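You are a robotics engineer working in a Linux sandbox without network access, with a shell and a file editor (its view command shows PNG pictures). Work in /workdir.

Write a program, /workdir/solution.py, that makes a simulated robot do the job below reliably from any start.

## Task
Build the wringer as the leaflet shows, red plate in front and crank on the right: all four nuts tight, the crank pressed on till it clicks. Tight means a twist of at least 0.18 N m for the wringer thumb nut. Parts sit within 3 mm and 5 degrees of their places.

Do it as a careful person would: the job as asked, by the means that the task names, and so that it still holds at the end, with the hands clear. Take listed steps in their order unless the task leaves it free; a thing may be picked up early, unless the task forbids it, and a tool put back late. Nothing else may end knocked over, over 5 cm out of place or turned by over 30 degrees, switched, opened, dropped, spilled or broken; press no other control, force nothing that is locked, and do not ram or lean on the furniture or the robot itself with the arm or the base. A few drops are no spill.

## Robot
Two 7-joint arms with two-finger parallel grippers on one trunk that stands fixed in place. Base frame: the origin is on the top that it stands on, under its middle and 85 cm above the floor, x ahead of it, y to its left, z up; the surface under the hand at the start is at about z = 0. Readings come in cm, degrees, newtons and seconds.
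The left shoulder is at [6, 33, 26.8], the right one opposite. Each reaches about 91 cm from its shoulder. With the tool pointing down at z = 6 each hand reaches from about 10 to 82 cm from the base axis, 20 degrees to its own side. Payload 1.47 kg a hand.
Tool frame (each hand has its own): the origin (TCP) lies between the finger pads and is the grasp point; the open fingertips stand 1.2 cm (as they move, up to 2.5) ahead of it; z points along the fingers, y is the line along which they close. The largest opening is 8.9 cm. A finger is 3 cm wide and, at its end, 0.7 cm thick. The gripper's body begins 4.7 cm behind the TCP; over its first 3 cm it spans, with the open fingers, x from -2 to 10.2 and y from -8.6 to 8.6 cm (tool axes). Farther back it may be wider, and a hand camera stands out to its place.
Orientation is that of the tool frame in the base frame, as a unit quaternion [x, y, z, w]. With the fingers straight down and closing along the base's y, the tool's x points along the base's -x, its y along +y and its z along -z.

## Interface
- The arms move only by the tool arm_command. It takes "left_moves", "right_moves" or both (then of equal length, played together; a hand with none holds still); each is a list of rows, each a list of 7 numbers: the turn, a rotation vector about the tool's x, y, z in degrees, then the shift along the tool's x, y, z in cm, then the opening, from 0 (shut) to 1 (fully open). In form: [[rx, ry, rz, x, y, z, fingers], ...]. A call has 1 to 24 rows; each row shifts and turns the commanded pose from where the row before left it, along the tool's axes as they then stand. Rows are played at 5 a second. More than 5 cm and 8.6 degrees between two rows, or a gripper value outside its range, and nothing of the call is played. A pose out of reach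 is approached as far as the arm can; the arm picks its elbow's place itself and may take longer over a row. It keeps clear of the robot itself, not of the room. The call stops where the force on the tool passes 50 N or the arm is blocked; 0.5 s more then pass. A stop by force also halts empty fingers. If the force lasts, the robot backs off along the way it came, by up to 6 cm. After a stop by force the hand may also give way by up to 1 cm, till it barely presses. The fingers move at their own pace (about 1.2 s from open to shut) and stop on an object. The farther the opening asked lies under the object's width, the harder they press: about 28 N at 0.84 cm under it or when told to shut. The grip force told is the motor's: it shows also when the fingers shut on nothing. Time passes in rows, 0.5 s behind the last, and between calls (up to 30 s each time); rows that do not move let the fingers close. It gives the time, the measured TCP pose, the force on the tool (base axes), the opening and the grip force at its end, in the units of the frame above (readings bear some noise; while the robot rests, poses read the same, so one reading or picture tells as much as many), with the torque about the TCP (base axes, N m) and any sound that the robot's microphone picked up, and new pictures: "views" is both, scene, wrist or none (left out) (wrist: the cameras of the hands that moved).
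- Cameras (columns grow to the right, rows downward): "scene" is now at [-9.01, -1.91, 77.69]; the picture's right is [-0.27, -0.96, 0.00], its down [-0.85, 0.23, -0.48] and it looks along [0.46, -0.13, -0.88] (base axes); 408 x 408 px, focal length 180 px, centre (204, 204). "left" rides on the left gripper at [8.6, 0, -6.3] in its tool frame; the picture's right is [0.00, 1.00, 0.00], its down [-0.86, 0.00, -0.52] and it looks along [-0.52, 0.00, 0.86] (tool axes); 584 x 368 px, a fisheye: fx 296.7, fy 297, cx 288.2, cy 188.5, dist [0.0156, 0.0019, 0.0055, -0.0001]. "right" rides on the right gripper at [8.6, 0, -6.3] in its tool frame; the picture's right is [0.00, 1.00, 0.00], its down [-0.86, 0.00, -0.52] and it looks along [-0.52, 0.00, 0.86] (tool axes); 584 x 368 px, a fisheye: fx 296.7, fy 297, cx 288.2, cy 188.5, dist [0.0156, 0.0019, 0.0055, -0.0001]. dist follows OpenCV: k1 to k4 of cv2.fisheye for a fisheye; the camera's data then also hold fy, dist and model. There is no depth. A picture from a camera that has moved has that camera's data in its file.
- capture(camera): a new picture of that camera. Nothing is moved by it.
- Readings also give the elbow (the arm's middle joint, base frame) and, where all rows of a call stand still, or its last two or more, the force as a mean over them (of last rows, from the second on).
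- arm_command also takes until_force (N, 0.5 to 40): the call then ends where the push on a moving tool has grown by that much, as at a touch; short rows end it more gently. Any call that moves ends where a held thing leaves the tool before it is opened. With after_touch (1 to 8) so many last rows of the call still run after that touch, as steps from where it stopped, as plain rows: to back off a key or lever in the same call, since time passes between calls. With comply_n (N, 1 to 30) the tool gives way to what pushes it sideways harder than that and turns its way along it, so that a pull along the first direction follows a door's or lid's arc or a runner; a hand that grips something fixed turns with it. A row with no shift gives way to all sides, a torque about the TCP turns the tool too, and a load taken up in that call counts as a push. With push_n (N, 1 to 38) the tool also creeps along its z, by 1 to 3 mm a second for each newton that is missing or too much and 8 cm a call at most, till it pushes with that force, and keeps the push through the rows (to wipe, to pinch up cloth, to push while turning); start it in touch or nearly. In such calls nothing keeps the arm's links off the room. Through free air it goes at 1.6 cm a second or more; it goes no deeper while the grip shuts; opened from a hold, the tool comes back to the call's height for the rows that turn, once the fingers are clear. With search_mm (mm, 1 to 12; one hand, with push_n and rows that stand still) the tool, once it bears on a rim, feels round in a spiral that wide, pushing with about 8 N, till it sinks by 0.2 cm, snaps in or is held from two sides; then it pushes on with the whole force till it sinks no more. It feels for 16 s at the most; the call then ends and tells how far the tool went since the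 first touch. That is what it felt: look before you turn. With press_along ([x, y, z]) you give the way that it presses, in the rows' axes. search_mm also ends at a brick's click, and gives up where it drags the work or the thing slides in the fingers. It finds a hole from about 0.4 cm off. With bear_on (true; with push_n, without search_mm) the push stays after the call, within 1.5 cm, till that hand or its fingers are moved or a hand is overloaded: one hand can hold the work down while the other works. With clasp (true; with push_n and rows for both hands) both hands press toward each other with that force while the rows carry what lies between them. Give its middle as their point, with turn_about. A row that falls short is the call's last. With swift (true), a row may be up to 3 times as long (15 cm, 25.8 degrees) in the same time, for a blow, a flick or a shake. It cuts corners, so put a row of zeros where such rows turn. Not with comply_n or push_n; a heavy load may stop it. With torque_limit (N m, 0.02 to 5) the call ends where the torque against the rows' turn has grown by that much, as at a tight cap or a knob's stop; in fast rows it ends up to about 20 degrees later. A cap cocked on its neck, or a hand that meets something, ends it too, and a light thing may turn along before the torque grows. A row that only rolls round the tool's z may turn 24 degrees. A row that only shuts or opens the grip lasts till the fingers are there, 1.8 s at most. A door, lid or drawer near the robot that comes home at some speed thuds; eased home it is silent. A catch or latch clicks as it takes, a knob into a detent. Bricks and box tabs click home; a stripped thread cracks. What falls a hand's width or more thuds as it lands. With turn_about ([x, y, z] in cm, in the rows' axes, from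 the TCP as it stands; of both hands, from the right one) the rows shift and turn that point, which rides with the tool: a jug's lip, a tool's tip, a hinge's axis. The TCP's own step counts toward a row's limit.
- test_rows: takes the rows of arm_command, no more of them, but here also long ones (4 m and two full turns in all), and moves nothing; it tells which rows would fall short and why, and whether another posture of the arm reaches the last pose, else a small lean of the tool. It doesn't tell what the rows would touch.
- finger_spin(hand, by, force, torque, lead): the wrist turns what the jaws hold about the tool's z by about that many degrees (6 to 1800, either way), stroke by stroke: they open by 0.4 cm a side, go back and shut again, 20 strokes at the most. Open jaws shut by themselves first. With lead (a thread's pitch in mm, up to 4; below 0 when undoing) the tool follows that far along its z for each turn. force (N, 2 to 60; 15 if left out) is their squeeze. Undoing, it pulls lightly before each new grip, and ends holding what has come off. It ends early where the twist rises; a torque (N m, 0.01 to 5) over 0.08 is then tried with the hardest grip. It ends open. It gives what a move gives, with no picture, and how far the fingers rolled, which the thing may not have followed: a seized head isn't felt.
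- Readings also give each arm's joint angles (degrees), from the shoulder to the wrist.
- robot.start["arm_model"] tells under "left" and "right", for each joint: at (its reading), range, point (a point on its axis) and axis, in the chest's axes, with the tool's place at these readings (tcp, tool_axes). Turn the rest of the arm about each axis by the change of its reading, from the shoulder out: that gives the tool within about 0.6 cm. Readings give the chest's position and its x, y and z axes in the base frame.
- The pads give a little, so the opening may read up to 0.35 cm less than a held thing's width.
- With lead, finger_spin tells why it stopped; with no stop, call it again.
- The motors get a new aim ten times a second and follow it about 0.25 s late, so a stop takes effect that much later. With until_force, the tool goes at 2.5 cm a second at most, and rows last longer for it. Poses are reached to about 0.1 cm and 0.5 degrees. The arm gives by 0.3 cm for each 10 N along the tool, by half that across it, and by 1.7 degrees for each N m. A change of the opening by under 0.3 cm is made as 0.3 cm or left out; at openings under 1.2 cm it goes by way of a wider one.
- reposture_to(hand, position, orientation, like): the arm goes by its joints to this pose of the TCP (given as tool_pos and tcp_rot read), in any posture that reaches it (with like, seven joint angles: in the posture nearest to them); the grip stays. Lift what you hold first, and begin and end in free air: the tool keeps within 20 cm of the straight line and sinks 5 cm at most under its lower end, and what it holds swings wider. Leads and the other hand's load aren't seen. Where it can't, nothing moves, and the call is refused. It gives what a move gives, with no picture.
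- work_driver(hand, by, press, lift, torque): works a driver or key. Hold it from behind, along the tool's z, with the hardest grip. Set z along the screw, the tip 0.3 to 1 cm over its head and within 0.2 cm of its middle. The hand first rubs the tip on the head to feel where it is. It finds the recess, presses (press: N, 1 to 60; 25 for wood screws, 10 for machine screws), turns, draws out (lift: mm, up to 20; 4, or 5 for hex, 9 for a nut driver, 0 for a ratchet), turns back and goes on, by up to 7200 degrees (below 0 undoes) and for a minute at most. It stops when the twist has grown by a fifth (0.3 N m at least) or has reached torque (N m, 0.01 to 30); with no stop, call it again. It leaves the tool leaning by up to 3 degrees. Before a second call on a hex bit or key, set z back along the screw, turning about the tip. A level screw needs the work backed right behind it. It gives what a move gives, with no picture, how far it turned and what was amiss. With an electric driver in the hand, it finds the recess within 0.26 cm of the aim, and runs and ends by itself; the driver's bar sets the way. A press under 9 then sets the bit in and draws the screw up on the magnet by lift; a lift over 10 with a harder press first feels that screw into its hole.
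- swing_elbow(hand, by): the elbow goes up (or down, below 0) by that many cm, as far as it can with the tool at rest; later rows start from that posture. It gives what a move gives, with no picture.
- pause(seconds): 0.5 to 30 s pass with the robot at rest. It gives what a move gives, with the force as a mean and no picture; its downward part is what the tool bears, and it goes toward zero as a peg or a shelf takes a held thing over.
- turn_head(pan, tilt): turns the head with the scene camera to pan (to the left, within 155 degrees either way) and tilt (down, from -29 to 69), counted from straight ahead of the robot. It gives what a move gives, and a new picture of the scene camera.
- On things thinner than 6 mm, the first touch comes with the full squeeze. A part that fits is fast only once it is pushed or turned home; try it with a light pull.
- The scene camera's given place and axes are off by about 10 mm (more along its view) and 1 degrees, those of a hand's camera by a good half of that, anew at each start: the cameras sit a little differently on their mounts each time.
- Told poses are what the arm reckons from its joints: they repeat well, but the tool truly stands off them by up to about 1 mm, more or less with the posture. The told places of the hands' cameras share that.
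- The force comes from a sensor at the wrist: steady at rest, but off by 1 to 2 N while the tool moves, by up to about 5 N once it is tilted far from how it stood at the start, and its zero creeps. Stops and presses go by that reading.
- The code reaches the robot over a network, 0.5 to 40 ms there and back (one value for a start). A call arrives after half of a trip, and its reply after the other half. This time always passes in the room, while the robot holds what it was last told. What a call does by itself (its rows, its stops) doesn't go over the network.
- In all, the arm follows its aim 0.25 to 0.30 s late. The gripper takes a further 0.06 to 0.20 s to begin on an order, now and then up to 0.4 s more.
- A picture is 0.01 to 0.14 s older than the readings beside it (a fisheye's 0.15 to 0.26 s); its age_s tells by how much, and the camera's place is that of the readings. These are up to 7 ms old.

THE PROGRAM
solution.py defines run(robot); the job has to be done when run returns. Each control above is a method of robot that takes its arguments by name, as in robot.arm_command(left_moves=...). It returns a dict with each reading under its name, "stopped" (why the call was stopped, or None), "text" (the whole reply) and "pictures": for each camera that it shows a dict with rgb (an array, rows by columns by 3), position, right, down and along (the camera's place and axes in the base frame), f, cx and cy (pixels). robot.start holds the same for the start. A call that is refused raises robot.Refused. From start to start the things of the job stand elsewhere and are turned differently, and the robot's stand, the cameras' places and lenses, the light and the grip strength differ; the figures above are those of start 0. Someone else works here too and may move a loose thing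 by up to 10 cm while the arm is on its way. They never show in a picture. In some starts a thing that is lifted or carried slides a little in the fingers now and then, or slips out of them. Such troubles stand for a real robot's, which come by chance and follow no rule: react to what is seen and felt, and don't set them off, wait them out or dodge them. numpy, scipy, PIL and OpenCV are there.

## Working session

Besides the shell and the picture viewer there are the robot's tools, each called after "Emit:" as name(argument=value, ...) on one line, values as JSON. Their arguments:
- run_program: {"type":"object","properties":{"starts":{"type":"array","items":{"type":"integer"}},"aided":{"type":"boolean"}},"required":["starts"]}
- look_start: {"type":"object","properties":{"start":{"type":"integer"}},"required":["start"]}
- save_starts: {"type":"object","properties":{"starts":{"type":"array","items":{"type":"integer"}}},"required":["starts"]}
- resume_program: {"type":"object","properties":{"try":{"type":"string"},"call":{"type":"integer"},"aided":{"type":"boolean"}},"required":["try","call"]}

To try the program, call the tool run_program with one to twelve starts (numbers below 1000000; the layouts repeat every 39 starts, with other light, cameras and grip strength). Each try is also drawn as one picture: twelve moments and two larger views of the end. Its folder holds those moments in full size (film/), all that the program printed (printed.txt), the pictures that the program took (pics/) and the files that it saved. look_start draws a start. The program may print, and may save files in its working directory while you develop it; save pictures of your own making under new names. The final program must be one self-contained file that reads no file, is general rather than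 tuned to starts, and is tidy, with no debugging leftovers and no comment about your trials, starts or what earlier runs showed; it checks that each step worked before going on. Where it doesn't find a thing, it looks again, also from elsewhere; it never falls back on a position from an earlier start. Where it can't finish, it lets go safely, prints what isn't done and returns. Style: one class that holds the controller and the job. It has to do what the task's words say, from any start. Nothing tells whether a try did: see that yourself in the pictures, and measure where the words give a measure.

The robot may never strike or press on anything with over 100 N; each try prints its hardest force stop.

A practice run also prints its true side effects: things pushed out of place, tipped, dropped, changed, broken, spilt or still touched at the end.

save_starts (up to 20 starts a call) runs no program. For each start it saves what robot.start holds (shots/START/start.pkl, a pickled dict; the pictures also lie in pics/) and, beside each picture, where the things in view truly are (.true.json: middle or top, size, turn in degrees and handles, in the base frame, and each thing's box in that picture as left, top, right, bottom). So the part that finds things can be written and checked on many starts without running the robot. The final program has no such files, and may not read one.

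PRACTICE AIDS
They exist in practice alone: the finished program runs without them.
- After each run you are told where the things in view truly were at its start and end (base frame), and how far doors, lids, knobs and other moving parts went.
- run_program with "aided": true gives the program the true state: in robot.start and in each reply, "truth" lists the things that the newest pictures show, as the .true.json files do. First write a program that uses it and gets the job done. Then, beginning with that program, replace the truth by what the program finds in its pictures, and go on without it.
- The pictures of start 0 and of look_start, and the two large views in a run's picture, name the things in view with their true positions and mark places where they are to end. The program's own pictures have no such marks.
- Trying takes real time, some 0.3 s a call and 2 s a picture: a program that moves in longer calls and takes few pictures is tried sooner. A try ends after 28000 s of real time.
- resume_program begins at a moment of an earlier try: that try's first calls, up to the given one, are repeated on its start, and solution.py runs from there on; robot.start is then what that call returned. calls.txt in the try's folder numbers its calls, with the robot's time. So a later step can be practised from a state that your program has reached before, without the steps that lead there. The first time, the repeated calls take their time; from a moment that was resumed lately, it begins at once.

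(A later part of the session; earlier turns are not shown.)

```bash
cd /workdir && cat src/a_head* src/a_init* src/b_vision*
```

```text
"""Builds the table wringer with two arms. Lengths are in cm, angles in degrees, forces in N."""
from contextlib import suppress
from itertools import product
from types import SimpleNamespace

import cv2
import numpy as np
from scipy.ndimage import gaussian_filter, gaussian_filter1d, map_coordinates, maximum_filter
from scipy.optimize import least_squares
from scipy.spatial import KDTree
from scipy.spatial.transform import Rotation

X, Y, Z = np.eye(3)
HANDS = ("left", "right")
SIDE = {"left": 1, "right": -1}
OTHER = {"left": "right", "right": "left"}


def frame(at=(0, 0, 0), x=0, y=0, z=0):
    """A pose: turned about x, then y, then z, and put at a point."""
    pose = np.eye(4)
    pose[:3, :3] = Rotation.from_euler("xyz", [x, y, z], degrees=True).as_matrix()
    pose[:3, 3] = at
    return pose


def tool_at(at, yaw, lean=0):
    """A tool pose with the fingers down. At yaw 180 the camera is on the far side; a lean lifts it."""
    return frame(at, y=180 + lean, z=yaw)


def inverse(pose):
    return np.linalg.inv(pose)


def shifted(pose, by):
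    return frame(by) @ pose


def carried(pose, points):
    return np.asarray(points, float) @ pose[:3, :3].T + pose[:3, 3]


def turn(rotvec):
    return Rotation.from_rotvec(rotvec, degrees=True).as_matrix()


def rotvec_of(pose):
    return Rotation.from_matrix(pose[:3, :3]).as_rotvec(degrees=True)


def yaw_of(pose):
    """How far a pose's y axis is turned about the vertical, from 0 to 360."""
    return np.degrees(np.arctan2(-pose[0, 1], pose[1, 1])) % 360


def tilt_of(pose):
    return np.degrees(np.arccos(np.clip(pose[2, 2], -1, 1)))


def apart(a, b):
    """The level distance between two poses."""
    return np.linalg.norm(a[:2, 3] - b[:2, 3])


def ramp(value, low, high):
    return np.clip((value - low) / (high - low), 0, 1)


def points_of(name, pose):
    return carried(pose, SHAPES[name].points)


def middle_of(name, pose):
    return carried(pose, SHAPES[name].middle)


def box(at, size, tint=None):
    """A solid of a shape. Only solids with a tint are looked for in pictures."""
    return SimpleNamespace(round=False, pose=frame(at), half=np.array(size) / 2, tint=tint)


def rod(at, radius, length, tint=None, along_y=False, taper=0.0):
    return SimpleNamespace(round=True, pose=frame(at, x=90 * along_y), tint=tint, taper=taper,
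                           half=np.array([radius, radius, length / 2]))


def shape(solids, holes=(), bore=0.455, rest=0.0, tilts=(0,)):
    """Solids (the main one first), the holes in their top, the height of their origin in a tray, and the
    tilts about x at which they may lie after a fall."""
    points = [np.zeros((0, 3))]
    for solid in solids:
        grid = np.stack(np.meshgrid(*[np.linspace(-h, h, 3 + 2 * int(h / 0.7)) for h in solid.half]), -1).reshape(-1, 3)
        if solid.round:
            grid[:, :2] /= np.maximum(1, np.hypot(*grid[:, :2].T) / solid.half[0])[:, None]
        points.append(carried(solid.pose, grid))
    colours = {solid.tint: [other for other in solids if other.tint == solid.tint]
               for solid in solids if solid.tint not in (None, "metal")}
    return SimpleNamespace(solids=solids, colours=colours, holes=np.reshape(holes, (-1, 3)), bore=bore, rest=rest,
                           tilts=tilts, points=np.concatenate(points), middle=solids[0].pose[:3, 3] if solids else None)


def roller(tint, drive):
    solids = [rod((0, 0, 0), 1.89, 18.7, tint, True), rod((0, 0, 0), 0.86, 20.72, "metal", True),
              rod((0, -drive / 2, 0), 0.47, 25.55 + drive, "metal", True)]
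    collar = [rod((0, -13.65, 0), 0.77, 0.5, "metal", True)]
    return shape(solids + collar * (drive > 0), rest=2.11)


# Every part is described as it sits in the finished wringer: x to the back, y to the left, z up.
POST_X, POST_Y, POST_TOP = 2.6, 11.5, 15.6
POSTS = [(x, y) for x in (-POST_X, POST_X) for y in (-POST_Y, POST_Y)]
SHAPES = {
    "bed": shape([box((0, 0, 1.03), (10.94, 26.94, 1.86), "green"), box((-4.45, 0, 2), (1.42, 11.05, 0.08), "red")]
                 + [rod((x, y, 7.95), 0.4, 11.9) for x, y in POSTS]
                 + [rod((x, y, 14.7), 0.4, 1.56, "metal") for x, y in POSTS]
                 + [rod((x, y, 15.62), 0.3, 0.02, "metal") for x, y in POSTS]),
    "pan": shape([box((0, 0, 1.1), (5.62, 18.02, 0.1), "pale"), box((0, 0, 1.1), (5.2, 17.56, 0.1), "pale"),
                  box((0, 0, 0.5), (5.3, 17.7, 1.0))]),
    "block": shape([box((0, 0, 1.96), (7.55, 1.97, 3.92), "copper")], [(-2.6, 0, 3.92), (2.6, 0, 3.92)],
                   tilts=(0, 30, 60, 90)),
    "black roller": roller("black", 0),
    "cream roller": roller("pale", 2.7),
    "plate": shape([box((0, 0, 0.5), (7.55, 2, 1), "steel")], [(-2.6, 0, 1), (2.6, 0, 1)], tilts=(0, 30, 60, 90)),
    "spring": shape([rod((0, 0, 1.15), 0.79, 1.97, "blue")], [(0, 0, 2.14)], 0.47, tilts=(0, 45, 90)),
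    "bridge": shape([box((0, 0, 0.38), (2.75, 21, 0.76), "green"), box((0, 0, 1.5), (1.35, 8.9, 1.76), "green")]
                    + [box((0, y, 0.4), (7.55, 2.15, 0.8), "green") for y in (-POST_Y, POST_Y)],
                    [(x, y, 0.8) for x, y in POSTS]),
    "nut": shape([rod((0, 0, 0.99), 1.3, 0.83, "brass"), rod((0, 0, 0.3), 0.7, 0.6, "metal")], [(0, 0, 1.41)], 0.38,
                 tilts=(0, 45, 90, 135, 180)),
    "crank": shape([rod((0, -1.03, 0), 1.05, 2.06, "green", True), box((-3, -0.38, 0), (4.4, 0.76, 1.22), "green"),
                    rod((-5.9, -0.38, 0), 1.0, 0.76, "green", True),
                    rod((-5.9, -2.87, 0), 0.88, 4.2, "red", True, 0.2)], rest=1.12),
    "stub": shape([rod((0, 0.25, 0), 0.77, 0.5, "metal", True), rod((0, -0.68, 0), 0.48, 1.36, "metal", True),
                   rod((0, -1.55, 0), 0.38, 0.1, "metal", True), rod((0, 1, 0), 0.44, 1, None, True)]),
    "tray": shape([box((0, 0, 0.05), (33.75, 27.15, 0.1), "steel")]
                  + [box((x, 0, 0.6), (0.25, 26, 1.2), "steel") for x in (-16.87, 16.87)]
                  + [box((0, y, 0.6), (32.6, 0.25, 1.2), "steel") for y in (-13.57, 13.57)]),
    "hole": shape([], [(0, 0, 0)]),
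    "nut hole": shape([], [(0, 0, 0)], 0.38),
}
TRAY_FLOOR = 0.4
SCATTER = np.r_[np.zeros((1, 6)), np.random.default_rng(0).normal(size=(2999, 6))]

WIDEST = 8.88
CAMERA = frame((8.6, 0, -6.3), x=-31.1, z=90)
SAFE_HEIGHT = 24.0
SURVEY = [(180, 10, 31), (135, 0, 28), (90, 0, 28), (90, 22, 23), (180, -15, 28), (180, 15, 23),
          (225, 0, 26), (270, 15, 24), (270, 0, 29)]
NEAREST, FARTHEST, ARM_FOOT = 8.0, 68.0, 7.0
SHOULDERS = {"left": np.array([6.0, 33.0, 26.8]), "right": np.array([6.0, -33.0, 26.8])}
WRIST, REACH = np.array([0, 0, -24.7]), (17.5, 68.0)
HOME = {"left": [37.0, 46.0, 32.0], "right": [33.0, -60.0, 32.0]}
HOME_JOINTS = [0, -32, 0, 135, 0, 66, 0]
LEANING_JOINTS = [5, 10, 0, 115, 80, 60, -130]


def holding(width, tip, along=0.0):
    """How a part is held for building: its width there, and where the fingertips are on it."""
    return SimpleNamespace(width=width, tip=tip, along=along)


def opened(width):
    """The opening with which the fingers go round a width."""
    return min(width + 1.2, max(8.5, width + 0.7), WIDEST)


def grip_on(pose, tool, width, detour, builds=False, lean=0, drag=None):
    """A way to handle a part that lies at a pose: to build with it, to set it down elsewhere with the hand
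    at a lean, or to drag it by a shift. The detour tells how much work is left after that."""
    return SimpleNamespace(pose=pose, tool=tool, width=width, gap=opened(width) if drag is None else 0,
                           detour=detour, builds=builds, lean=lean, drag=drag)


HOLDS = {
    "pan": holding(5.6, 0.55, 1.0),
    "block": holding(7.6, 2.5),
    "black roller": holding(3.78, -1.3, 1.5),
    "cream roller": holding(3.78, -1.3, 1.5),
    "plate": holding(7.6, 0.25),
    "spring": holding(1.65, 0.6),
    "bridge": holding(2.8, 0.2, 3.0),
    "nut": holding(2.6, 0.6),
    "crank": holding(2.17, -0.65, 2.7),
}
LONG_PARTS = ("pan", "black roller", "cream roller", "bridge")
ROUND_PARTS = ("spring", "nut")
HOLED_PARTS = ("block", "plate", "nut")
CROSSWISE = [POSTS[i] for i in (0, 3, 1, 2)]
STEPS = ([("pan", (0, 0, 2.08))]
         + [("block", (0, y, 2.05)) for y in (POST_Y, -POST_Y)] + [("black roller", (0, 0, 5.45))]
         + [("block", (0, y, 5.98)) for y in (POST_Y, -POST_Y)] + [("cream roller", (0, 0, 9.37))]
         + [("plate", (0, y, 9.9)) for y in (POST_Y, -POST_Y)]
         + [("spring", (x, y, 10.9)) for x, y in POSTS] + [("bridge", (0, 0, 13.1))]
         + [("nut", (x, y, 13.88)) for x, y in CROSSWISE] + [("crank", (0, -13.9, 9.33))])
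POST_STEP, THREAD_START = 13.8, 14.7
LOWEST_HELD_BLOCK = 7.0
PITCH_MM, TWIST, NUT_YAW = 1.25, 0.28, 225
LEAST_SPIN = 1500
STUB_LENGTH = 1.6
OPEN_SPACE = (13.5, 12.0, 10.5)
EASEL_FOOT, EASEL_WIDTH, EASEL_SLOPE = 54.8, 44, 0.36
STEEPEST_LEAN = 70
DRAG_PRESS, LIFT_LIMIT = 7, 7
NUDGES = [turn(angle * Z) @ X * size for size in (0.07, 0.13) for angle in (90, 270, 0, 180, 45, 225, 135, 315)]


class WringerBuilder:
    """The controller and the job. A step that goes wrong raises RuntimeError and is tried again."""

    def __init__(self, robot):
        self.robot = robot
        self.troubles = (RuntimeError, robot.Refused)
        self.readings = dict(robot.start)
        self.opening = {hand: min(1.0, self.gap(hand) / WIDEST) for hand in HANDS}
        self.mount = {hand: np.zeros(7) for hand in HANDS}
        self.balance = {}
        self.bed = None
        self.trays = []
        self.loose = []
        self.built = []
        self.grip = None
        self.held = None
        self.spent_grips = []
        self.last_seen = None

    # ---------------------------------------------------------------- pictures

    def make_view(self, hand, picture, tool, gap):
        view = SimpleNamespace(
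            hand=hand, told=tool @ CAMERA, tool=tool, fingers=self.finger_solids(tool, gap), tints={},
            focal=np.array([picture["f"], picture["fy"]]), centre=np.array([picture["cx"], picture["cy"]]),
            lens=np.array(picture["dist"]), raw=np.asarray(picture["rgb"], np.uint8))
        if hand not in self.balance:
            self.balance[hand] = self.grey_balance(view.raw)
        gains, view.wood = self.balance[hand]
        view.image = view.raw * gains
        view.size = np.array(view.raw.shape[1::-1])
        self.mount_view(view, self.mount[hand])
        return view

    @staticmethod
    def mount_view(view, mount):
        """Corrects the told camera pose by a turn and a shift on its mount and a lift."""
        view.axes = view.told[:3, :3] @ turn(mount[:3])
        view.eye = carried(view.told, mount[3:6]) + mount[6] * Z

    @staticmethod
    def grey_balance(image):
        """Channel gains that make the trays grey, and how red the table's wood then is."""
        rgb = cv2.blur(np.float32(image), (7, 7)).reshape(-1, 3) + 5
        rgb = rgb[(rgb.min(1) > 50) & (rgb.max(1) < 240)]
        chroma = np.log(rgb[:, :2] / rgb[:, 1:])

        def commonest(values):
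            counts, us, vs = np.histogram2d(*values.T, bins=80, range=[[-0.8, 0.8]] * 2)
            i, j = np.unravel_index(cv2.GaussianBlur(counts, (0, 0), 1).argmax(), counts.shape)
            return np.array([us[i], vs[j]]) + 0.01

        first = commonest(chroma)
        second = commonest(chroma[(np.abs(chroma - first).sum(1) > 0.3) & (chroma[:, 0] > -0.2)])
        grey, wood = sorted((first, second), key=sum)
        gains = np.exp([-grey[0], 0, grey[1]])
        return (gains / gains.mean()).astype(np.float32), np.clip(wood[0] - grey[0], 0.15, 0.3)

    @staticmethod
    def project(view, points):
        q = (np.asarray(points, float) - view.eye) @ view.axes
        off = np.hypot(q[..., 0], q[..., 1]) + 1e-12
        angle = np.arctan2(off, q[..., 2])
        bent = angle * np.polyval([*view.lens[::-1], 1], angle ** 2)
        return q[..., :2] * (bent / off)[..., None] * view.focal + view.centre

    @staticmethod
    def in_picture(view, pixels, margin=3):
        return ((pixels >= margin) & (pixels <= view.size - 1 - margin)).all(-1)

    @staticmethod
    def sample(image, pixels):
        pixels = pixels.astype(np.float32)
        return cv2.remap(image, pixels[..., 0], pixels[..., 1], cv2.INTER_LINEAR, borderMode=cv2.BORDER_REPLICATE)

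    @staticmethod
    def tint_map(view, tint):
        """How much each pixel looks like a material, from 0 to 1."""
        if tint not in view.tints:
            rgb = cv2.GaussianBlur(view.image, (0, 0), 1.0) + 5
            a, b = np.log(rgb[..., 0] / rgb[..., 1]), np.log(rgb[..., 1] / rgb[..., 2])
            level = rgb.mean(2)
            light = np.log(level / np.median(level[view.size[1] // 4:, view.size[0] // 4:-view.size[0] // 4]))
            dull = ramp(np.abs(a) + np.abs(b), 0.4, 0.25)
            glare = ramp(np.float32(view.raw.max(2)), 235, 252)
            view.tints[tint] = {
                "green": lambda: ramp(a, -0.08, -0.2) * ramp(b, -0.1, 0.02),
                "blue": lambda: ramp(b, -0.15, -0.3),
                "red": lambda: ramp(a - b, 0.15, 0.35) * ramp(a, 0.25, 0.4),
                "copper": lambda: (np.maximum(ramp(a / view.wood, 1.2, 1.45), glare) * ramp(b - 0.5 * a, 0.05, 0.2)
                                   * ramp(b - 2 * a, 0.35, 0.15)),
                "brass": lambda: np.maximum(ramp(b - 1.7 * a, 0.08, 0.2) * ramp(a, -0.12, -0.04), glare),
                "steel": lambda: np.maximum(dull, glare),
                "black": lambda: dull * ramp(light, -0.1, -0.5),
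                "pale": lambda: dull * ramp(light, 0.1, 0.35),
            }[tint]().astype(np.float16)
        return np.float32(view.tints[tint])

    # ---------------------------------------------------------------- shapes in pictures

    @staticmethod
    def tip_reach(gap):
        """How far the fingertips stand ahead of the TCP at this opening."""
        return 2.53 - 0.024 * (gap - 1.7) ** 2

    def finger_solids(self, tool, gap):
        tip = self.tip_reach(gap)
        pieces = ((3.0, 0.7, 0.0, 1.2), (3.0, 1.4, 1.2, 3.6), (2.8, 2.6, 3.6, 4.8), (2.0, 4.2, 4.8, 8.0))
        return [(tool, box((0, side * (gap + thick) / 2, tip - (near + far) / 2), (width, thick, far - near)))
                for side in (-1, 1) for width, thick, near, far in pieces]

    @staticmethod
    def solids_of(things):
        return [(thing.pose, solid) for thing in things for solid in SHAPES[thing.name].solids]

    @staticmethod
    def hidden(eye, points, solids, grow):
        """Which of the points lie behind or within the solids, each grown by a margin. Each point may have
        an eye of its own."""
        out = np.zeros(len(points), bool)
        for pose, solid in solids:
            local = inverse(pose @ solid.pose)
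            start, half = carried(local, eye), np.maximum(solid.half + grow, 1e-3)
            way = carried(local, points) - start
            way[np.abs(way) < 1e-9] = 1e-9
            ends = np.stack([(-half - start) / way, (half - start) / way])
            enter, leave = ends.min(0), ends.max(0)
            if solid.round:
                square = (way[:, :2] ** 2).sum(1)
                middle = -(way * start)[:, :2].sum(1) / square
                room = middle ** 2 - ((start[..., :2] ** 2).sum(-1) - half[0] ** 2) / square
                chord = np.where(room > 0, np.sqrt(np.abs(room)), -1e9)
                enter[:, 0], leave[:, 0] = middle - chord, middle + chord
            out |= np.maximum(enter.max(1), 0) < np.minimum(leave.min(1), 1)
        return out

    def within(self, points, solids, grow):
        return self.hidden(points + 0.01 * Z, points, solids, grow)

    @staticmethod
    def outline(name, eye, step):
        """Points along a shape's edges as seen from the eye (its own frame), their directions, and
        a label: the number of the solid, or -1 on a hole's rim."""
        points, tangents, labels = [], [], []

        def line(pose, a, b, label):
            count = max(2, int(np.linalg.norm(b - a) / step))
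            points.append(carried(pose, a + np.outer((np.arange(count) + 0.5) / count, b - a)))
            tangents.append(np.tile(pose[:3, :3] @ (b - a) / np.linalg.norm(b - a), (count, 1)))
            labels.append(np.full(count, label))

        def ring(pose, height, radius, label):
            angle = np.linspace(0, 2 * np.pi, max(16, int(7 * radius / step)), endpoint=False)
            spokes = np.outer(np.cos(angle), X) + np.outer(np.sin(angle), Y)
            points.append(carried(pose, radius * spokes + height * Z))
            tangents.append(np.cross(Z, spokes) @ pose[:3, :3].T)
            labels.append(np.full(len(angle), label))

        part = SHAPES[name]
        for label, solid in enumerate(part.solids):
            half = solid.half
            if solid.tint and solid.round:
                seen_from = carried(inverse(solid.pose), eye)
                graze = np.arccos(min(1, half[0] / np.hypot(*seen_from[:2])))
                low, high = half[0] - solid.taper, half[0] + solid.taper
                for angle in np.arctan2(seen_from[1], seen_from[0]) + np.array([-graze, graze]):
                    spoke = np.cos(angle) * X + np.sin(angle) * Y
                    line(solid.pose, low * spoke - half[2] * Z, high * spoke + half[2] * Z, label)
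                ring(solid.pose, -half[2], low, label)
                ring(solid.pose, half[2], high, label)
            elif solid.tint:
                for axis in np.flatnonzero(half > 0.2):
                    for u, v in ((-1, -1), (-1, 1), (1, -1), (1, 1)):
                        corner = half * np.roll([1, u, v], axis)
                        line(solid.pose, corner * np.roll([-1, 1, 1], axis), corner, label)
        for hole in part.holes:
            ring(frame(hole), 0, part.bore, -1)
            if part.solids:
                ring(frame(hole * [1, 1, 0], x=180), 0, part.bore, -1)
        return np.concatenate(points), np.concatenate(tangents), np.concatenate(labels)

    def trace(self, view, name, pose, nearby, around):
        """The part of a shape's outline that a picture shows, and how it moves across itself when the
        pose changes to each of the nearby ones."""
        eye = carried(inverse(pose), view.eye)
        local, tangents, labels = self.outline(name, eye, 3.5 * np.linalg.norm(eye) / view.focal[0])
        points = carried(pose, local)
        facing = ~self.hidden(view.eye, points, [(pose, solid) for solid in SHAPES[name].solids], -0.03)
        keep = facing & self.in_picture(view, self.project(view, points))
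        keep &= ~self.hidden(view.eye, points, view.fingers, 0.12)
        keep &= ~self.hidden(view.eye, points, self.solids_of(around), -0.03)
        local, tangents, labels, pixels = local[keep], tangents[keep], labels[keep], self.project(view, points[keep])
        along = self.project(view, carried(pose, local + 0.01 * tangents)) - pixels
        along /= np.linalg.norm(along, axis=1, keepdims=True) + 1e-12
        slopes = [((self.project(view, carried(other, local)) - pixels) * along[:, ::-1]) @ [-1, 1] for other in nearby]
        return SimpleNamespace(view=view, pixels=pixels, along=along, is_hole=labels < 0, slopes=np.transpose(slopes),
                               groups=2 * labels + (np.abs(tangents[:, 1]) > 0.9),
                               share=keep.sum() / max(1, facing.sum()))

    def edge_profiles(self, trace, reach):
        """The contrast across each outline point, at half-pixel offsets. Changes of hue count more
        than changes of light, and a hole's rim has to be dark inside."""
        offsets, along = np.arange(-reach - 3, reach + 3.1, 0.5), trace.along[:, None]
        grid = trace.pixels[:, None] + offsets[:, None] * along[..., ::-1] * [-1, 1]
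        colours = sum(self.sample(trace.view.image, grid + s * along) for s in (-1.1, 0, 1.1)) / 3
        slope = gaussian_filter1d(colours, 1.6, axis=1, order=1) * 2
        base = gaussian_filter1d(colours, 3, axis=1) + 10
        base /= np.linalg.norm(base, axis=2, keepdims=True)
        light = (slope * base).sum(2)
        hue = (slope ** 2).sum(2) - light ** 2
        contrast = np.where(trace.is_hole[:, None], np.maximum(light, 0), np.sqrt(light ** 2 + 4 * np.abs(hue)))
        contrast /= np.linalg.norm(colours, axis=2).mean(1, keepdims=True) + 40
        left, middle, right = contrast[:, 4:-6], contrast[:, 5:-5], contrast[:, 6:-4]
        peak = (middle >= left) & (middle > right)
        where = offsets[5:-5] + 0.25 * (right - left) / np.maximum(2 * middle - left - right, 1e-9) * peak
        return where, middle * peak

    def fit(self, views, name, start, spread, around=(), axes=np.eye(3), pivot=None):
        """Moves a shape from a start pose till its outline lies on the pictures' edges. The spread
        tells how far it may shift along and turn about the given axes."""
        pivot = start[:3, 3] if pivot is None else pivot
        spread = np.array(spread, float)

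        def moved(change):
            pose = start.copy()
            spin = turn(axes @ change[3:])
            pose[:3, :3] = spin @ start[:3, :3]
            pose[:3, 3] = pivot + spin @ (start[:3, 3] - pivot) + axes @ change[:3]
            return pose

        change = np.zeros(6)
        found = SimpleNamespace(name=name, pose=start, change=change, edges=0, evidence=0, holes=0, tint=0, seen=0)
        for scatter in (1.0, 0.5, 0, 0):
            nearby = [moved(change + 0.01 * unit) for unit in np.eye(6)]
            traces = [self.trace(view, name, moved(change), nearby, around) for view in views]
            traces = [trace for trace in traces if len(trace.pixels) >= 8]
            if not traces:
                return found
            slopes = np.concatenate([trace.slopes for trace in traces]) / 0.01
            is_hole = np.concatenate([trace.is_hole for trace in traces])
            trials = SCATTER[:1 + int(scatter * 2999)] * spread * scatter
            offsets = trials @ slopes.T
            reach = min(np.ceil(np.percentile(np.abs(offsets[:300]), 98)), 25) + 3
            where, strength = map(np.concatenate, zip(*[self.edge_profiles(trace, reach) for trace in traces]))
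            rows, worth = np.arange(len(slopes)), np.where(is_hole, 4, 1)
            support = gaussian_filter1d(np.sqrt(ramp(strength, 0.012, 0.15)), 2.5, axis=1, mode="constant") * 6
            columns = np.clip(np.round(2 * offsets).astype(int) + where.shape[1] // 2, 0, where.shape[1] - 1)
            step = trials[(support[rows, columns] @ worth - (((change + trials) / spread) ** 2).sum(1)).argmax()]
            for trust in (1.6, 1.1, 0.8, 0.6, 0.6):
                miss = where - (slopes @ step)[:, None]
                best = (np.sqrt(strength) * np.exp(-0.25 * (miss / trust) ** 2)).argmax(1)
                miss, sharp = miss[rows, best], strength[rows, best]
                weight = ramp(sharp, 0.01, 0.06) * worth / (1 + (miss / trust) ** 2) ** 2
                normal = slopes.T @ (slopes * weight[:, None]) + np.diag(spread ** -2)
                step = step + np.linalg.solve(normal, slopes.T @ (weight * miss) - (change + step) / spread ** 2)
            change = change + step
        met = (np.abs(miss) < 1.2) * ramp(sharp, 0.012, 0.03)
        groups = np.concatenate([trace.groups for trace in traces])
        found.pose, found.change = moved(change), change
        found.seen = sum(trace.share for trace in traces) / len(views)
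        found.edges = np.average(met, weights=(groups[:, None] == groups).sum(1) ** -0.6)
        found.evidence = ((np.abs(miss) < 1.0) * ramp(sharp, 0.02, 0.07) - 0.35).sum()
        found.holes = met[is_hole].mean() if is_hole.any() else 0.0
        found.tint = self.tint_share(views, name, found.pose, around)
        return found

    def tint_share(self, views, name, pose, around):
        """The share of a shape's pictures that has the colour it should have (of its worst colour)."""
        spots = np.stack(np.meshgrid(*[np.linspace(-0.65, 0.65, 4)] * 3), -1).reshape(-1, 3)
        shares = []
        for tint, solids in SHAPES[name].colours.items():
            values = []
            for view, solid in product(views, solids):
                points = carried(pose @ solid.pose, spots * solid.half)
                pixels = self.project(view, points)
                keep = self.in_picture(view, pixels)
                keep &= ~self.hidden(view.eye, points, view.fingers + self.solids_of(around), 0.05)
                if keep.sum() > 5:
                    values.extend(self.sample(self.tint_map(view, tint), pixels[keep][None])[0])
            shares += [np.mean(values)] if values else []
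        return min(shares, default=0.0)
```

```bash
cd /workdir && cat src/c_search* src/d_motion*
```

```text
    # ---------------------------------------------------------------- finding things

    def flat_map(self, view, image, centre, height, span, step):
        """A picture laid out flat at a height around a centre, where it is seen, and its points."""
        ticks = np.arange(-span, span + step / 2, step)
        points = np.stack(np.broadcast_arrays(centre[0] + ticks[:, None], centre[1] + ticks, height), -1)
        pixels = self.project(view, points)
        return self.sample(image, pixels), self.in_picture(view, pixels), points

    def dark_spots(self, view, centre, height, span):
        """The points at a height that are darker than all around them, as a hole is."""
        light, seen, points = self.flat_map(view, np.log(view.image.max(2) + 10), centre, height, span, 0.1)
        light = cv2.GaussianBlur(light, (0, 0), 1.2)
        rim = np.zeros((17, 17), np.uint8)
        cv2.circle(rim, (8, 8), 7, 1)
        depth = (cv2.erode(light, rim) - light) * seen
        peaks = (depth > 0.12) & (depth == maximum_filter(depth, 11))
        return points[peaks][np.argsort(-depth[peaks])][:60]

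    def guess_by_holes(self, view, name, centre, span):
        holes = SHAPES[name].holes
        spots = self.dark_spots(view, centre, TRAY_FLOOR + holes[0, 2], span + 3) - holes[0, 2] * Z
        if len(holes) == 1:
            return [frame(spot) for spot in spots]
        return [frame((a + b) / 2, z=np.degrees(np.arctan2(b[1] - a[1], b[0] - a[0])))
                for i, a in enumerate(spots) for b in spots[:i] if abs(np.linalg.norm(a - b) - 2 * POST_X) < 0.45]

    def guess_by_colour(self, view, name, centre, span, around):
        """The poses at which the plan of an upright shape matches the colours of the picture best."""
        part, step = SHAPES[name], 0.3
        lying = frame(-part.middle * [1, 1, 0] + (TRAY_FLOOR + part.rest) * Z)
        size = int((np.abs(points_of(name, lying)[:, :2]).max() + 3) / step)
        ticks = np.arange(-size, size + 1) * step
        plan = np.stack(np.broadcast_arrays(ticks[:, None], ticks, -1.0), -1).reshape(-1, 3)
        layers = []
        for tint, solids in part.colours.items():
            inner, outer = (self.hidden(1e4 * Z, plan, [(lying, solid) for solid in solids], grow)
                            .reshape(len(ticks), -1).astype(np.float32) for grow in (0, 1.2))
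            colour, seen, points = self.flat_map(view, self.tint_map(view, tint), centre, middle_of(name, lying)[2],
                                                 span + size * step, step)
            seen &= colour > 0.1
            seen[seen] = ~self.hidden(view.eye, points[seen], view.fingers + self.solids_of(around), 0.15)
            layers.append((colour * seen, inner / inner.sum() - 0.6 * (outer - inner) / (outer - inner).sum()))
        yaws = np.zeros(1) if name in ROUND_PARTS else np.arange(0, 360, 5.0)
        scores = np.array([np.mean([cv2.matchTemplate(colour.astype(np.float32), cv2.warpAffine(
            kernel, cv2.getRotationMatrix2D((size, size), yaw, 1), kernel.shape), cv2.TM_CCORR)
            for colour, kernel in layers], 0) for yaw in yaws])
        best = scores.max(0)
        peaks = np.argwhere((best > 0.25) & (best == maximum_filter(best, 7)))
        return [frame(points[i + size, j + size] * [1, 1, 0], z=yaws[scores[:, i, j].argmax()]) @ lying
                for i, j in sorted(peaks, key=lambda p: -best[tuple(p)])[:8]]

    def colour_field(self, views, tint, points, around):
        """How well points in space agree with a colour in all the pictures. A picture gives half a vote
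        where it doesn't show a point, or shows it in front of something else of that colour."""
        solids, votes = self.solids_of(around), []
        alike = [(pose, solid) for pose, solid in solids if solid.tint == tint]
        for view in views:
            pixels = self.project(view, points)
            votes.append(np.where(self.in_picture(view, pixels), self.sample(self.tint_map(view, tint), pixels), 0.5))
        likely = np.sum(votes, 0) > 0.6
        for view, vote in zip(views, votes):
            doubt = self.hidden(view.eye, points[likely], view.fingers + solids, 0.1)
            doubt |= self.hidden(view.eye, 3 * points[likely] - 2 * view.eye, alike, 0.1)
            vote[likely] = np.where(doubt, 0.5, vote[likely])
        return np.prod(votes, 0) * likely

    def guess_in_space(self, views, name, centre, span, around):
        """Rough poses, at any height and slope, at which a part fills its colours in all the pictures."""
        part, step, random = SHAPES[name], 0.5, np.random.default_rng(0)
        reach = span + np.abs(part.points - part.middle).max()
        ticks = np.arange(-reach, reach, step)
        grid = np.stack(np.meshgrid(centre[0] + ticks, centre[1] + ticks, np.arange(0, 18, step), indexing="ij"), -1)
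        cloud = random.uniform(part.points.min(0) - 1.5, part.points.max(0) + 1.5, (20000, 3))
        layers = []
        for tint, solids in part.colours.items():
            field = self.colour_field(views, tint, grid.reshape(len(ticks), -1, 3), around).reshape(grid.shape[:3])
            inner, near, outer = (self.within(cloud, [(frame(), s) for s in solids], grow) for grow in (0.1, 0.6, 1.5))
            layers.append((gaussian_filter(field, 0.7), np.r_[cloud[inner][:50], cloud[outer & ~near][:50]]))

        def score(trials):
            turns, total = Rotation.from_euler("yxz", trials[:, 3:], degrees=True).as_matrix(), 0
            for field, probes in layers:
                cells = ((probes - part.middle) @ turns.swapaxes(1, 2) + trials[:, None, :3] - grid[0, 0, 0]) / step
                total += map_coordinates(field, cells.T, order=1).T @ np.repeat([0.02, -0.02], 50)
            return total / len(layers)

        odds = sum(field for field, _ in layers) ** 3 * (np.abs(grid[..., :2] - centre[:2]).max(-1) < span) + 1e-9
        places = random.choice(grid.reshape(-1, 3), 6000, p=(odds / odds.sum()).ravel())
        angles = (20, 45, 180) if name in LONG_PARTS else (40, 180, 180)
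        trials = np.c_[places, random.uniform(-1, 1, places.shape) * angles]
        trials = trials[np.argsort(-score(trials))[:50]]
        for scale in np.geomspace(1, 0.1, 12):
            steps = scale * SCATTER[np.r_[0, random.integers(len(SCATTER), size=29)]] * [0.8, 0.8, 0.8, 12, 12, 12]
            trials = trials + steps[score((trials[:, None] + steps).reshape(-1, 6)).reshape(50, -1).argmax(1)]
        scores = score(trials)
        trials[:, 3] *= "roller" not in name
        return [frame(trial[:3], x=trial[4], z=trial[5]) @ frame(y=trial[3]) @ frame(-part.middle)
                for trial in trials[np.argsort(-scores)[:(scores > 0.1).sum()]]]

    def floor_under(self, view, name, pose):
        """The height of what a thing lies on: the grey of a tray around it, or the table's wood."""
        if name == "bed":
            return 0.0
        points = points_of(name, pose)
        outward = points[:, :2] - points[:, :2].mean(0)
        outward /= np.linalg.norm(outward, axis=1, keepdims=True) + 1e-9
        ring = np.c_[points[:, :2] + 1.2 * outward, np.zeros(len(points))]
        open_floor = ~self.hidden(view.eye, ring, [(pose, s) for s in SHAPES[name].solids] + view.fingers, 0.3)
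        colour = self.sample(view.image, self.project(view, ring)[None])[0][open_floor] + 5
        wood = np.log(colour[:, 0] / colour[:, 2]) > 0.3
        return 0.0 if wood.sum() > 0.7 * len(wood) else TRAY_FLOOR

    def fit_standing(self, view, name, guess, spread, around=()):
        """Fits an upright shape near a guess. The cream roller is tried with its drive at either end."""
        found = self.fit([view], name, guess, [spread, spread, 0.01, 0.1, 0.1, 2], around)
        if found.edges < 0.3:
            return found
        return max((self.fit([view], name, found.pose @ frame(z=z), [0.25, 0.25, 0.01, 0.1, 0.1, 2], around)
                    for z in (0, 180)[:1 + (name == "cream roller")]), key=lambda found: found.edges)

    @staticmethod
    def convincing(found, seen=0.7, edges=0.64):
        holes = found.holes > 0.5 or found.name not in HOLED_PARTS
        tint = found.tint > 0.4 or found.tint > 0.1 and found.edges > 0.85
        return found.seen >= seen and found.edges > edges and tint and holes

    def search(self, view, name, centre, span, around=()):
        """All things of a kind that stand upright within a span of the centre, the clearest first."""
        if name in HOLED_PARTS:
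            guesses, spread = self.guess_by_holes(view, name, centre, span), 0.15
        else:
            guesses, spread = self.guess_by_colour(view, name, centre, span, around), 0.3 if name == "spring" else 0.8
        fits = []
        for pose in guesses:
            if NEAREST < pose[0, 3] < FARTHEST and self.tint_share([view], name, pose, around) > 0.1:
                pose[2, 3] = self.floor_under(view, name, pose) + SHAPES[name].rest
                fits.append(self.fit_standing(view, name, pose, spread, around))
        things = []
        for found in sorted(filter(self.convincing, fits), key=lambda f: -f.edges):
            if all(apart(found.pose, other.pose) > 1.5 for other in things):
                things.append(found)
        return things

    def on_table(self, point):
        """Whether a point is over the free table, and not at the easel or at the foot of an arm."""
        at_easel = point[0] > EASEL_FOOT and abs(point[1] - self.bed.pose[1, 3]) < EASEL_WIDTH / 2
        at_foot = any(np.linalg.norm((point - shoulder)[:2]) < ARM_FOOT for shoulder in SHOULDERS.values())
        return bool(NEAREST < point[0] < FARTHEST and not at_easel and not at_foot)

    def has_room(self, found, around):
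        """Whether a part could be where it was found: over the table and not within other things."""
        points, solids = points_of(found.name, found.pose), self.solids_of(t for t in around if t.name != "pan")
        sunk = self.within(points, solids, -0.3).mean()
        return self.on_table(middle_of(found.name, found.pose)) and sunk < 0.08

    def likely_poses(self, views, name, centre, span, around):
        """For each thing that has a part's colour and size and is not among those around, a few rough poses."""
        upright = [found.pose for view in views for found in self.search(view, name, centre, span, around)]
        groups = []
        for pose in upright + self.guess_in_space(views, name, centre, span, around):
            middle = middle_of(name, pose)
            group = next((g for g in groups if np.linalg.norm((middle - middle_of(name, g[0]))[:2]) < 2.5), None)
            if not group:
                groups += [[pose]] * self.on_table(middle)
            elif len(group) < 5 and all(np.abs(points_of(name, pose - other)).max() > 0.6 for other in group):
                group.append(pose)
        return groups

    def notch_evidence(self, views, pose):
        """How clearly the pictures show a block's notch where this pose has it: as a break in its even faces."""
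        total = 0.0
        for view, (y, z, outward) in product(views, ((0, 3.92, Z), (1, 3.55, Y), (-1, 3.55, -Y))):
            points = carried(pose, [(x, y, z) for x in np.linspace(-1.2, 1.2, 17)])
            pixels, ray = self.project(view, points), view.eye - points[8]
            if self.in_picture(view, pixels).all():
                unevenness = np.log(self.sample(view.image, pixels[None])[0] + 10).std(0).mean()
                total += ramp(ray @ pose[:3, :3] @ outward / np.linalg.norm(ray), 0.3, 0.7) * (unevenness - 0.12)
        return total

    def identify(self, views, name, rough_poses, around):
        """Fits a part to the pictures at its rough poses, whichever way up it lies there."""
        part, sway = SHAPES[name], 4 if name in LONG_PARTS else 8

        def fit(start, scale, tilting=1.0):
            spread = scale * np.array([0.3, 0.3, 0.5, sway * tilting, sway * tilting, sway])
            return self.fit(views, name, start, spread, around, pivot=middle_of(name, start))

        def turned(pose, **angles):
            about = frame(middle_of(name, pose)) if name in ROUND_PARTS else pose @ frame(part.middle)
            return about @ frame(**angles) @ frame(-part.middle)

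        def merit(found):
            return found.evidence * ramp(found.tint, 0.0, 0.7)

        fits = sorted((fit(turned(rough, x=tilt, z=yaw), 1) for rough, tilt in product(rough_poses, part.tilts)
                       for yaw in range(0, 360, 30 if name in ROUND_PARTS and tilt % 180 else 180)), key=merit)
        best = max((fit(found.pose, scale) for found in fits[-5:] for scale in (1, 0.4)), key=merit)
        over = best.pose @ frame(2 * part.middle, x=180)
        if name == "block" and self.notch_evidence(views, over) > self.notch_evidence(views, best.pose):
            best.pose = over
        if name in ("plate", "spring") and tilt_of(best.pose) > 90:
            best.pose = over
        if tilt_of(best.pose) < 40:
            heading = np.degrees(np.arctan2(best.pose[1, 0], best.pose[0, 0]))
            level = frame(middle_of(name, best.pose), z=heading) @ frame(-part.middle)
            level = fit(fit(level, 1, 0.001).pose, 0.4, 0.001)
            return level if merit(level) > 0.9 * merit(best) else best
        return best

    # ---------------------------------------------------------------- moving

    def tool(self, hand):
        pose = frame(self.readings[f"{hand}_tool_pos"])
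        pose[:3, :3] = Rotation.from_quat(self.readings[f"{hand}_tcp_rot"]).as_matrix()
        return pose

    def gap(self, hand):
        return self.readings[f"{hand}_finger_gap"]

    def force(self, hand):
        return np.array(self.readings[f"{hand}_force"])

    def note(self, reply):
        """Takes in a reply, and notices when the held part is gone."""
        self.readings.update({"heard": None, **reply})
        held = self.held
        if held and (self.gap(held.hand) < held.width - 0.5 or "left the tool" in (reply["stopped"] or "")):
            self.last_seen, self.held = self.tool(held.hand) @ held.pose, None
            raise RuntimeError(f"the {held.name} slipped out of the fingers")
        return reply

    def play(self, hand, steps, **options):
        """Plays turns and shifts in the tool's axes. Tells whether they ran to their end."""
        rows = [[*map(float, step), self.opening[hand]] for step in steps]
        for first in range(0, len(rows), 24):
            if self.note(self.robot.arm_command(**{f"{hand}_moves": rows[first:first + 24]}, **options))["stopped"]:
                return False
        return True

    @staticmethod
    def wrist_roll(hand, pose):
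        """About how far the last joint is from the middle of its range at a pose, and the arm's heading."""
        reach = pose[:3, 3] - SHOULDERS[hand]
        heading = np.degrees(np.arctan2(reach[1], reach[0]))
        return (yaw_of(pose) - heading) % 360 - 180, heading

    @staticmethod
    def strain(hand, pose):
        """By how much the wrist would be too near to a shoulder or too far from its own, at a pose or over it."""
        wrists = [carried(shifted(pose, lift * Z), WRIST) for lift in (0, max(0, SAFE_HEIGHT - pose[2, 3]))]
        away = np.linalg.norm(wrists - SHOULDERS[hand], axis=1)
        crowding = REACH[0] + 5 - np.linalg.norm(wrists - SHOULDERS[OTHER[hand]], axis=1)
        return max(0, REACH[0] - away.min(), away.max() - REACH[1], crowding.max())

    def steps_along(self, hand, poses, stride):
        """Short steps through the poses. The tool turns about the vertical the way that the wrist allows."""
        path = [poses[0]]
        for a, b in zip(poses, poses[1:]):
            swing = sum(self.wrist_roll(hand, b)) - sum(self.wrist_roll(hand, a))
            swing -= 360 * np.sign(swing) * (abs(swing) > 335)
            lean = rotvec_of(inverse(a) @ frame(z=-swing) @ b)
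            count = int(max(np.linalg.norm(b[:3, 3] - a[:3, 3]) / stride, (abs(swing) + np.linalg.norm(lean)) / 8)) + 1
            for share in np.arange(1, count + 1) / count:
                pose = frame(a[:3, 3] + share * (b[:3, 3] - a[:3, 3]), z=share * swing)
                pose[:3, :3] = pose[:3, :3] @ a[:3, :3] @ turn(share * lean)
                path.append(pose)
        return [np.r_[rotvec_of(step), step[:3, 3]] for step in (inverse(a) @ b for a, b in zip(path, path[1:]))]

    def glide(self, hand, *goals, stride=3.5, **options):
        return self.play(hand, self.steps_along(hand, [self.tool(hand), *goals], stride), **options)

    def shift(self, hand, by, stride=3.5, **options):
        return self.glide(hand, shifted(self.tool(hand), by), stride=stride, **options)

    def sink(self, hand, height, stride, limit):
        """Goes straight down to a height, or till it is pushed back with the limit."""
        return self.shift(hand, (height - self.tool(hand)[2, 3]) * Z, stride, until_force=limit)

    def rise(self, hand, height=SAFE_HEIGHT):
        if self.tool(hand)[2, 3] < height - 0.5:
            self.shift(hand, (height - self.tool(hand)[2, 3]) * Z)

    def settle(self, hand, goal, tolerance=0.05):
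        """Trims the pose till it reads as the goal."""
        for _ in range(4):
            error = inverse(self.tool(hand)) @ goal
            if np.linalg.norm(error[:3, 3]) < tolerance and np.linalg.norm(rotvec_of(error)) < 7 * tolerance:
                break
            if not self.glide(hand, goal, stride=0.4, until_force=5):
                break

    def approach(self, hand, goal, tolerance=0.05):
        """Goes gently to a pose that should be free."""
        if not self.glide(hand, goal, stride=0.5, until_force=7):
            raise RuntimeError(f"the {hand} hand met something on its way")
        self.settle(hand, goal, tolerance)
        error = inverse(self.tool(hand)) @ goal
        if np.linalg.norm(error[:3, 3]) > 1 or np.linalg.norm(rotvec_of(error)) > 4:
            raise RuntimeError(f"the {hand} hand could not reach its goal")

    def travel(self, hand, goal):
        """Goes to a pose by way of a height that clears the posts, with the other arm out of the way.
        An arm with a twisted wrist goes home first."""
        other, joints = OTHER[hand], self.readings[f"{hand}_joint angles"]
        if apart(self.tool(other), goal) < 35 or self.tool(other)[1, 3] * SIDE[other] < 25:
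            self.go_home(other)
        if abs(joints[4]) > 55 or joints[5] < 15:
            self.go_home(hand)
        here = self.tool(hand)
        height = max(SAFE_HEIGHT, min(here[2, 3], goal[2, 3]))
        ways = [shifted(pose, max(0, height - pose[2, 3]) * Z) for pose in (here, goal)]
        if not self.glide(hand, *ways):
            raise RuntimeError(f"the {hand} arm was stopped")
        if goal[2, 3] < height:
            self.approach(hand, goal, 0.3)

    def reposture(self, hand, goal, joints):
        """Goes through free air to a pose, into the posture that is nearest to the joint angles."""
        try:
            self.note(self.robot.reposture_to(hand=hand, position=goal[:3, 3].tolist(), like=joints,
                                              orientation=Rotation.from_matrix(goal[:3, :3]).as_quat().tolist()))
        except self.robot.Refused:
            self.say("refused", None, hand, goal[:3, 3])
            self.glide(hand, goal)

    def go_home(self, hand):
        """Takes an arm to its own side, into a posture with the elbow up."""
        if apart(self.tool(hand), frame(HOME[hand])) > 1 or self.tool(hand)[2, 3] < SAFE_HEIGHT:
            self.rise(hand, SAFE_HEIGHT + 6)
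            self.reposture(hand, tool_at(HOME[hand], 180), HOME_JOINTS)

    def set_fingers(self, hand, width):
        self.opening[hand] = float(np.clip(width / WIDEST, 0, 1))
        self.play(hand, [np.zeros(6)])

    def see(self, hand):
        self.play(hand, np.zeros((2, 6)), views="wrist")
        return self.make_view(hand, self.readings["pictures"][hand], self.tool(hand), self.gap(hand))

    @staticmethod
    def viewpoint(point, distance, yaw, lean):
        """The tool's pose for a picture that has a point a little clear of its middle, away from the fingers."""
        return tool_at(point, yaw, lean) @ frame(-CAMERA[:3, 3] - distance * turn(-26 * Y) @ Z)

    def look_at(self, hand, point, distance, yaw, lean):
        self.travel(hand, self.viewpoint(point, distance, yaw, lean))
        return self.see(hand)

    # ---------------------------------------------------------------- taking stock

    def holes_in(self, view, centre):
        """The holes of the small parts around a centre: their places, pixels and true heights."""
        holes = []
        for name, kind in (("block", "hole"), ("plate", "hole"), ("nut", "nut hole")):
            for thing in self.search(view, name, centre, 22):
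                for hole in SHAPES[name].holes:
                    found = self.fit([view], kind, thing.pose @ frame(hole), [0.1, 0.1, 0.001, 0.01, 0.01, 0.01])
                    if found.holes > 0.65:
                        place = found.pose[:3, 3]
                        holes.append((place, self.project(view, place), TRAY_FLOOR + hole[2]))
        return holes

    def adjust_mount(self, hand, sightings, places, heights):
        """Finds the camera's true mount and the holes' places that agree best with all sightings."""
        def misses(unknown):
            points = unknown[7:].reshape(-1, 3)
            out = [unknown[:7] / [3, 3, 3, 3, 3, 3, 0.2], (points[:, 2] - heights) / 0.05]
            for view, numbers, pixels in sightings:
                self.mount_view(view, unknown[:7])
                out.append((self.project(view, points[numbers]) - pixels).ravel())
            return np.concatenate(out)

        unknown = np.r_[self.mount[hand], np.ravel(places)]
        for scale in (4.0, 0.6):
            unknown = least_squares(misses, unknown, loss="cauchy", f_scale=scale, max_nfev=40).x
        self.mount[hand] = unknown[:7]
        return list(unknown[7:].reshape(-1, 3)), np.median(np.abs(misses(unknown)[7 + len(places):]))

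    def small_parts(self, hand):
        """The middle of the parts with holes on a hand's side."""
        for x, y in product((36, 28, 44), (30, 55, 10)):
            centre = np.array([x, y * SIDE[hand], 1.0])
            view = self.look_at(hand, centre, 31, 180, 10)
            places = [found.pose[:3, 3] for name in HOLED_PARTS for found in self.search(view, name, centre, 18)]
            if len(places) >= 3:
                return np.mean(places, 0)
        raise RuntimeError(f"no small parts were found on the {hand}")

    def calibrate(self, hand):
        """Looks at the parts on a hand's side from several ways to learn how its camera really sits."""
        centre = self.small_parts(hand) - [1, 3 * SIDE[hand], 0]
        sightings, places, heights = [], [], []
        for yaw, lean, distance in SURVEY:
            view = self.look_at(hand, (*centre[:2], 1), distance, yaw, lean)
            numbers, pixels = [], []
            for place, pixel, height in self.holes_in(view, centre):
                away = [np.linalg.norm(place - p) + 10 * abs(height - h) for p, h in zip(places, heights)]
                if min(away, default=np.inf) > 2.4:
                    away.append(0)
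                    places.append(place)
                    heights.append(height)
                numbers.append(np.argmin(away))
                pixels.append(pixel)
            if numbers:
                sightings.append((view, np.array(numbers), np.array(pixels)))
                places, miss = self.adjust_mount(hand, sightings, places, heights)
                self.say("mount", None, hand, len(numbers), self.mount[hand], miss)
        return [view for view, _, _ in sightings]

    def take_stock(self, views, name, most):
        """The things of a kind that the pictures agree on best."""
        groups = []
        for view in views:
            centre = view.eye - view.axes[:, 2] * view.eye[2] / view.axes[2, 2]
            for found in self.search(view, name, centre, 26):
                group = next((g for g in groups if apart(g[0].pose, found.pose) < 0.8), None)
                group.append(found) if group else groups.append([found])
            view.tints.clear()
        groups.sort(key=lambda group: -sum(found.edges - 0.6 for found in group))
        return [max(group, key=lambda found: found.edges * found.seen) for group in groups[:most] if len(group) > 1]

    def find_tray(self, hand, views):
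        """Looks for the rim of the tray around the parts on a hand's side."""
        points = [points_of(thing.name, thing.pose) for thing in self.loose
                  if self.hand_for(thing.pose) == hand and thing.pose[2, 3] > SHAPES[thing.name].rest + 0.2]
        if points:
            points = np.concatenate(points) * [1, 1, 0]
            starts = [frame((points.min(0) + points.max(0)) / 2 + (x, y, 0)) for x, y in product((-2, 0, 2), repeat=2)]
            fits = [self.fit_standing(view, "tray", start, 0.8, self.loose) for view in views[::4] for start in starts]
            best = max(fits, key=lambda found: found.evidence)
            self.trays += [best] * bool(best.edges > 0.6)

    def survey(self):
        for hand in HANDS:
            self.go_home(hand)
        views = {hand: self.calibrate(hand) for hand in HANDS}
        for name in HOLDS:
            self.loose += self.take_stock(views["left"] + views["right"], name, sum(part == name for part, _ in STEPS))
        self.find_bed("right")
        for hand in HANDS:
            self.find_tray(hand, views[hand])

    def find_bed(self, hand):
        views = []
        for x, y, yaw in ((34, -10, 180), (34, -10, 110), (30, 0, 250), (30, -20, 180), (40, -10, 180)):
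            views.append(self.look_at(hand, (x, y, 2), 33, yaw, 15))
            for self.bed in self.take_stock(views[-2:], "bed", 1) if len(views) > 1 else ():
                return
        raise RuntimeError("the bed was not found")
```

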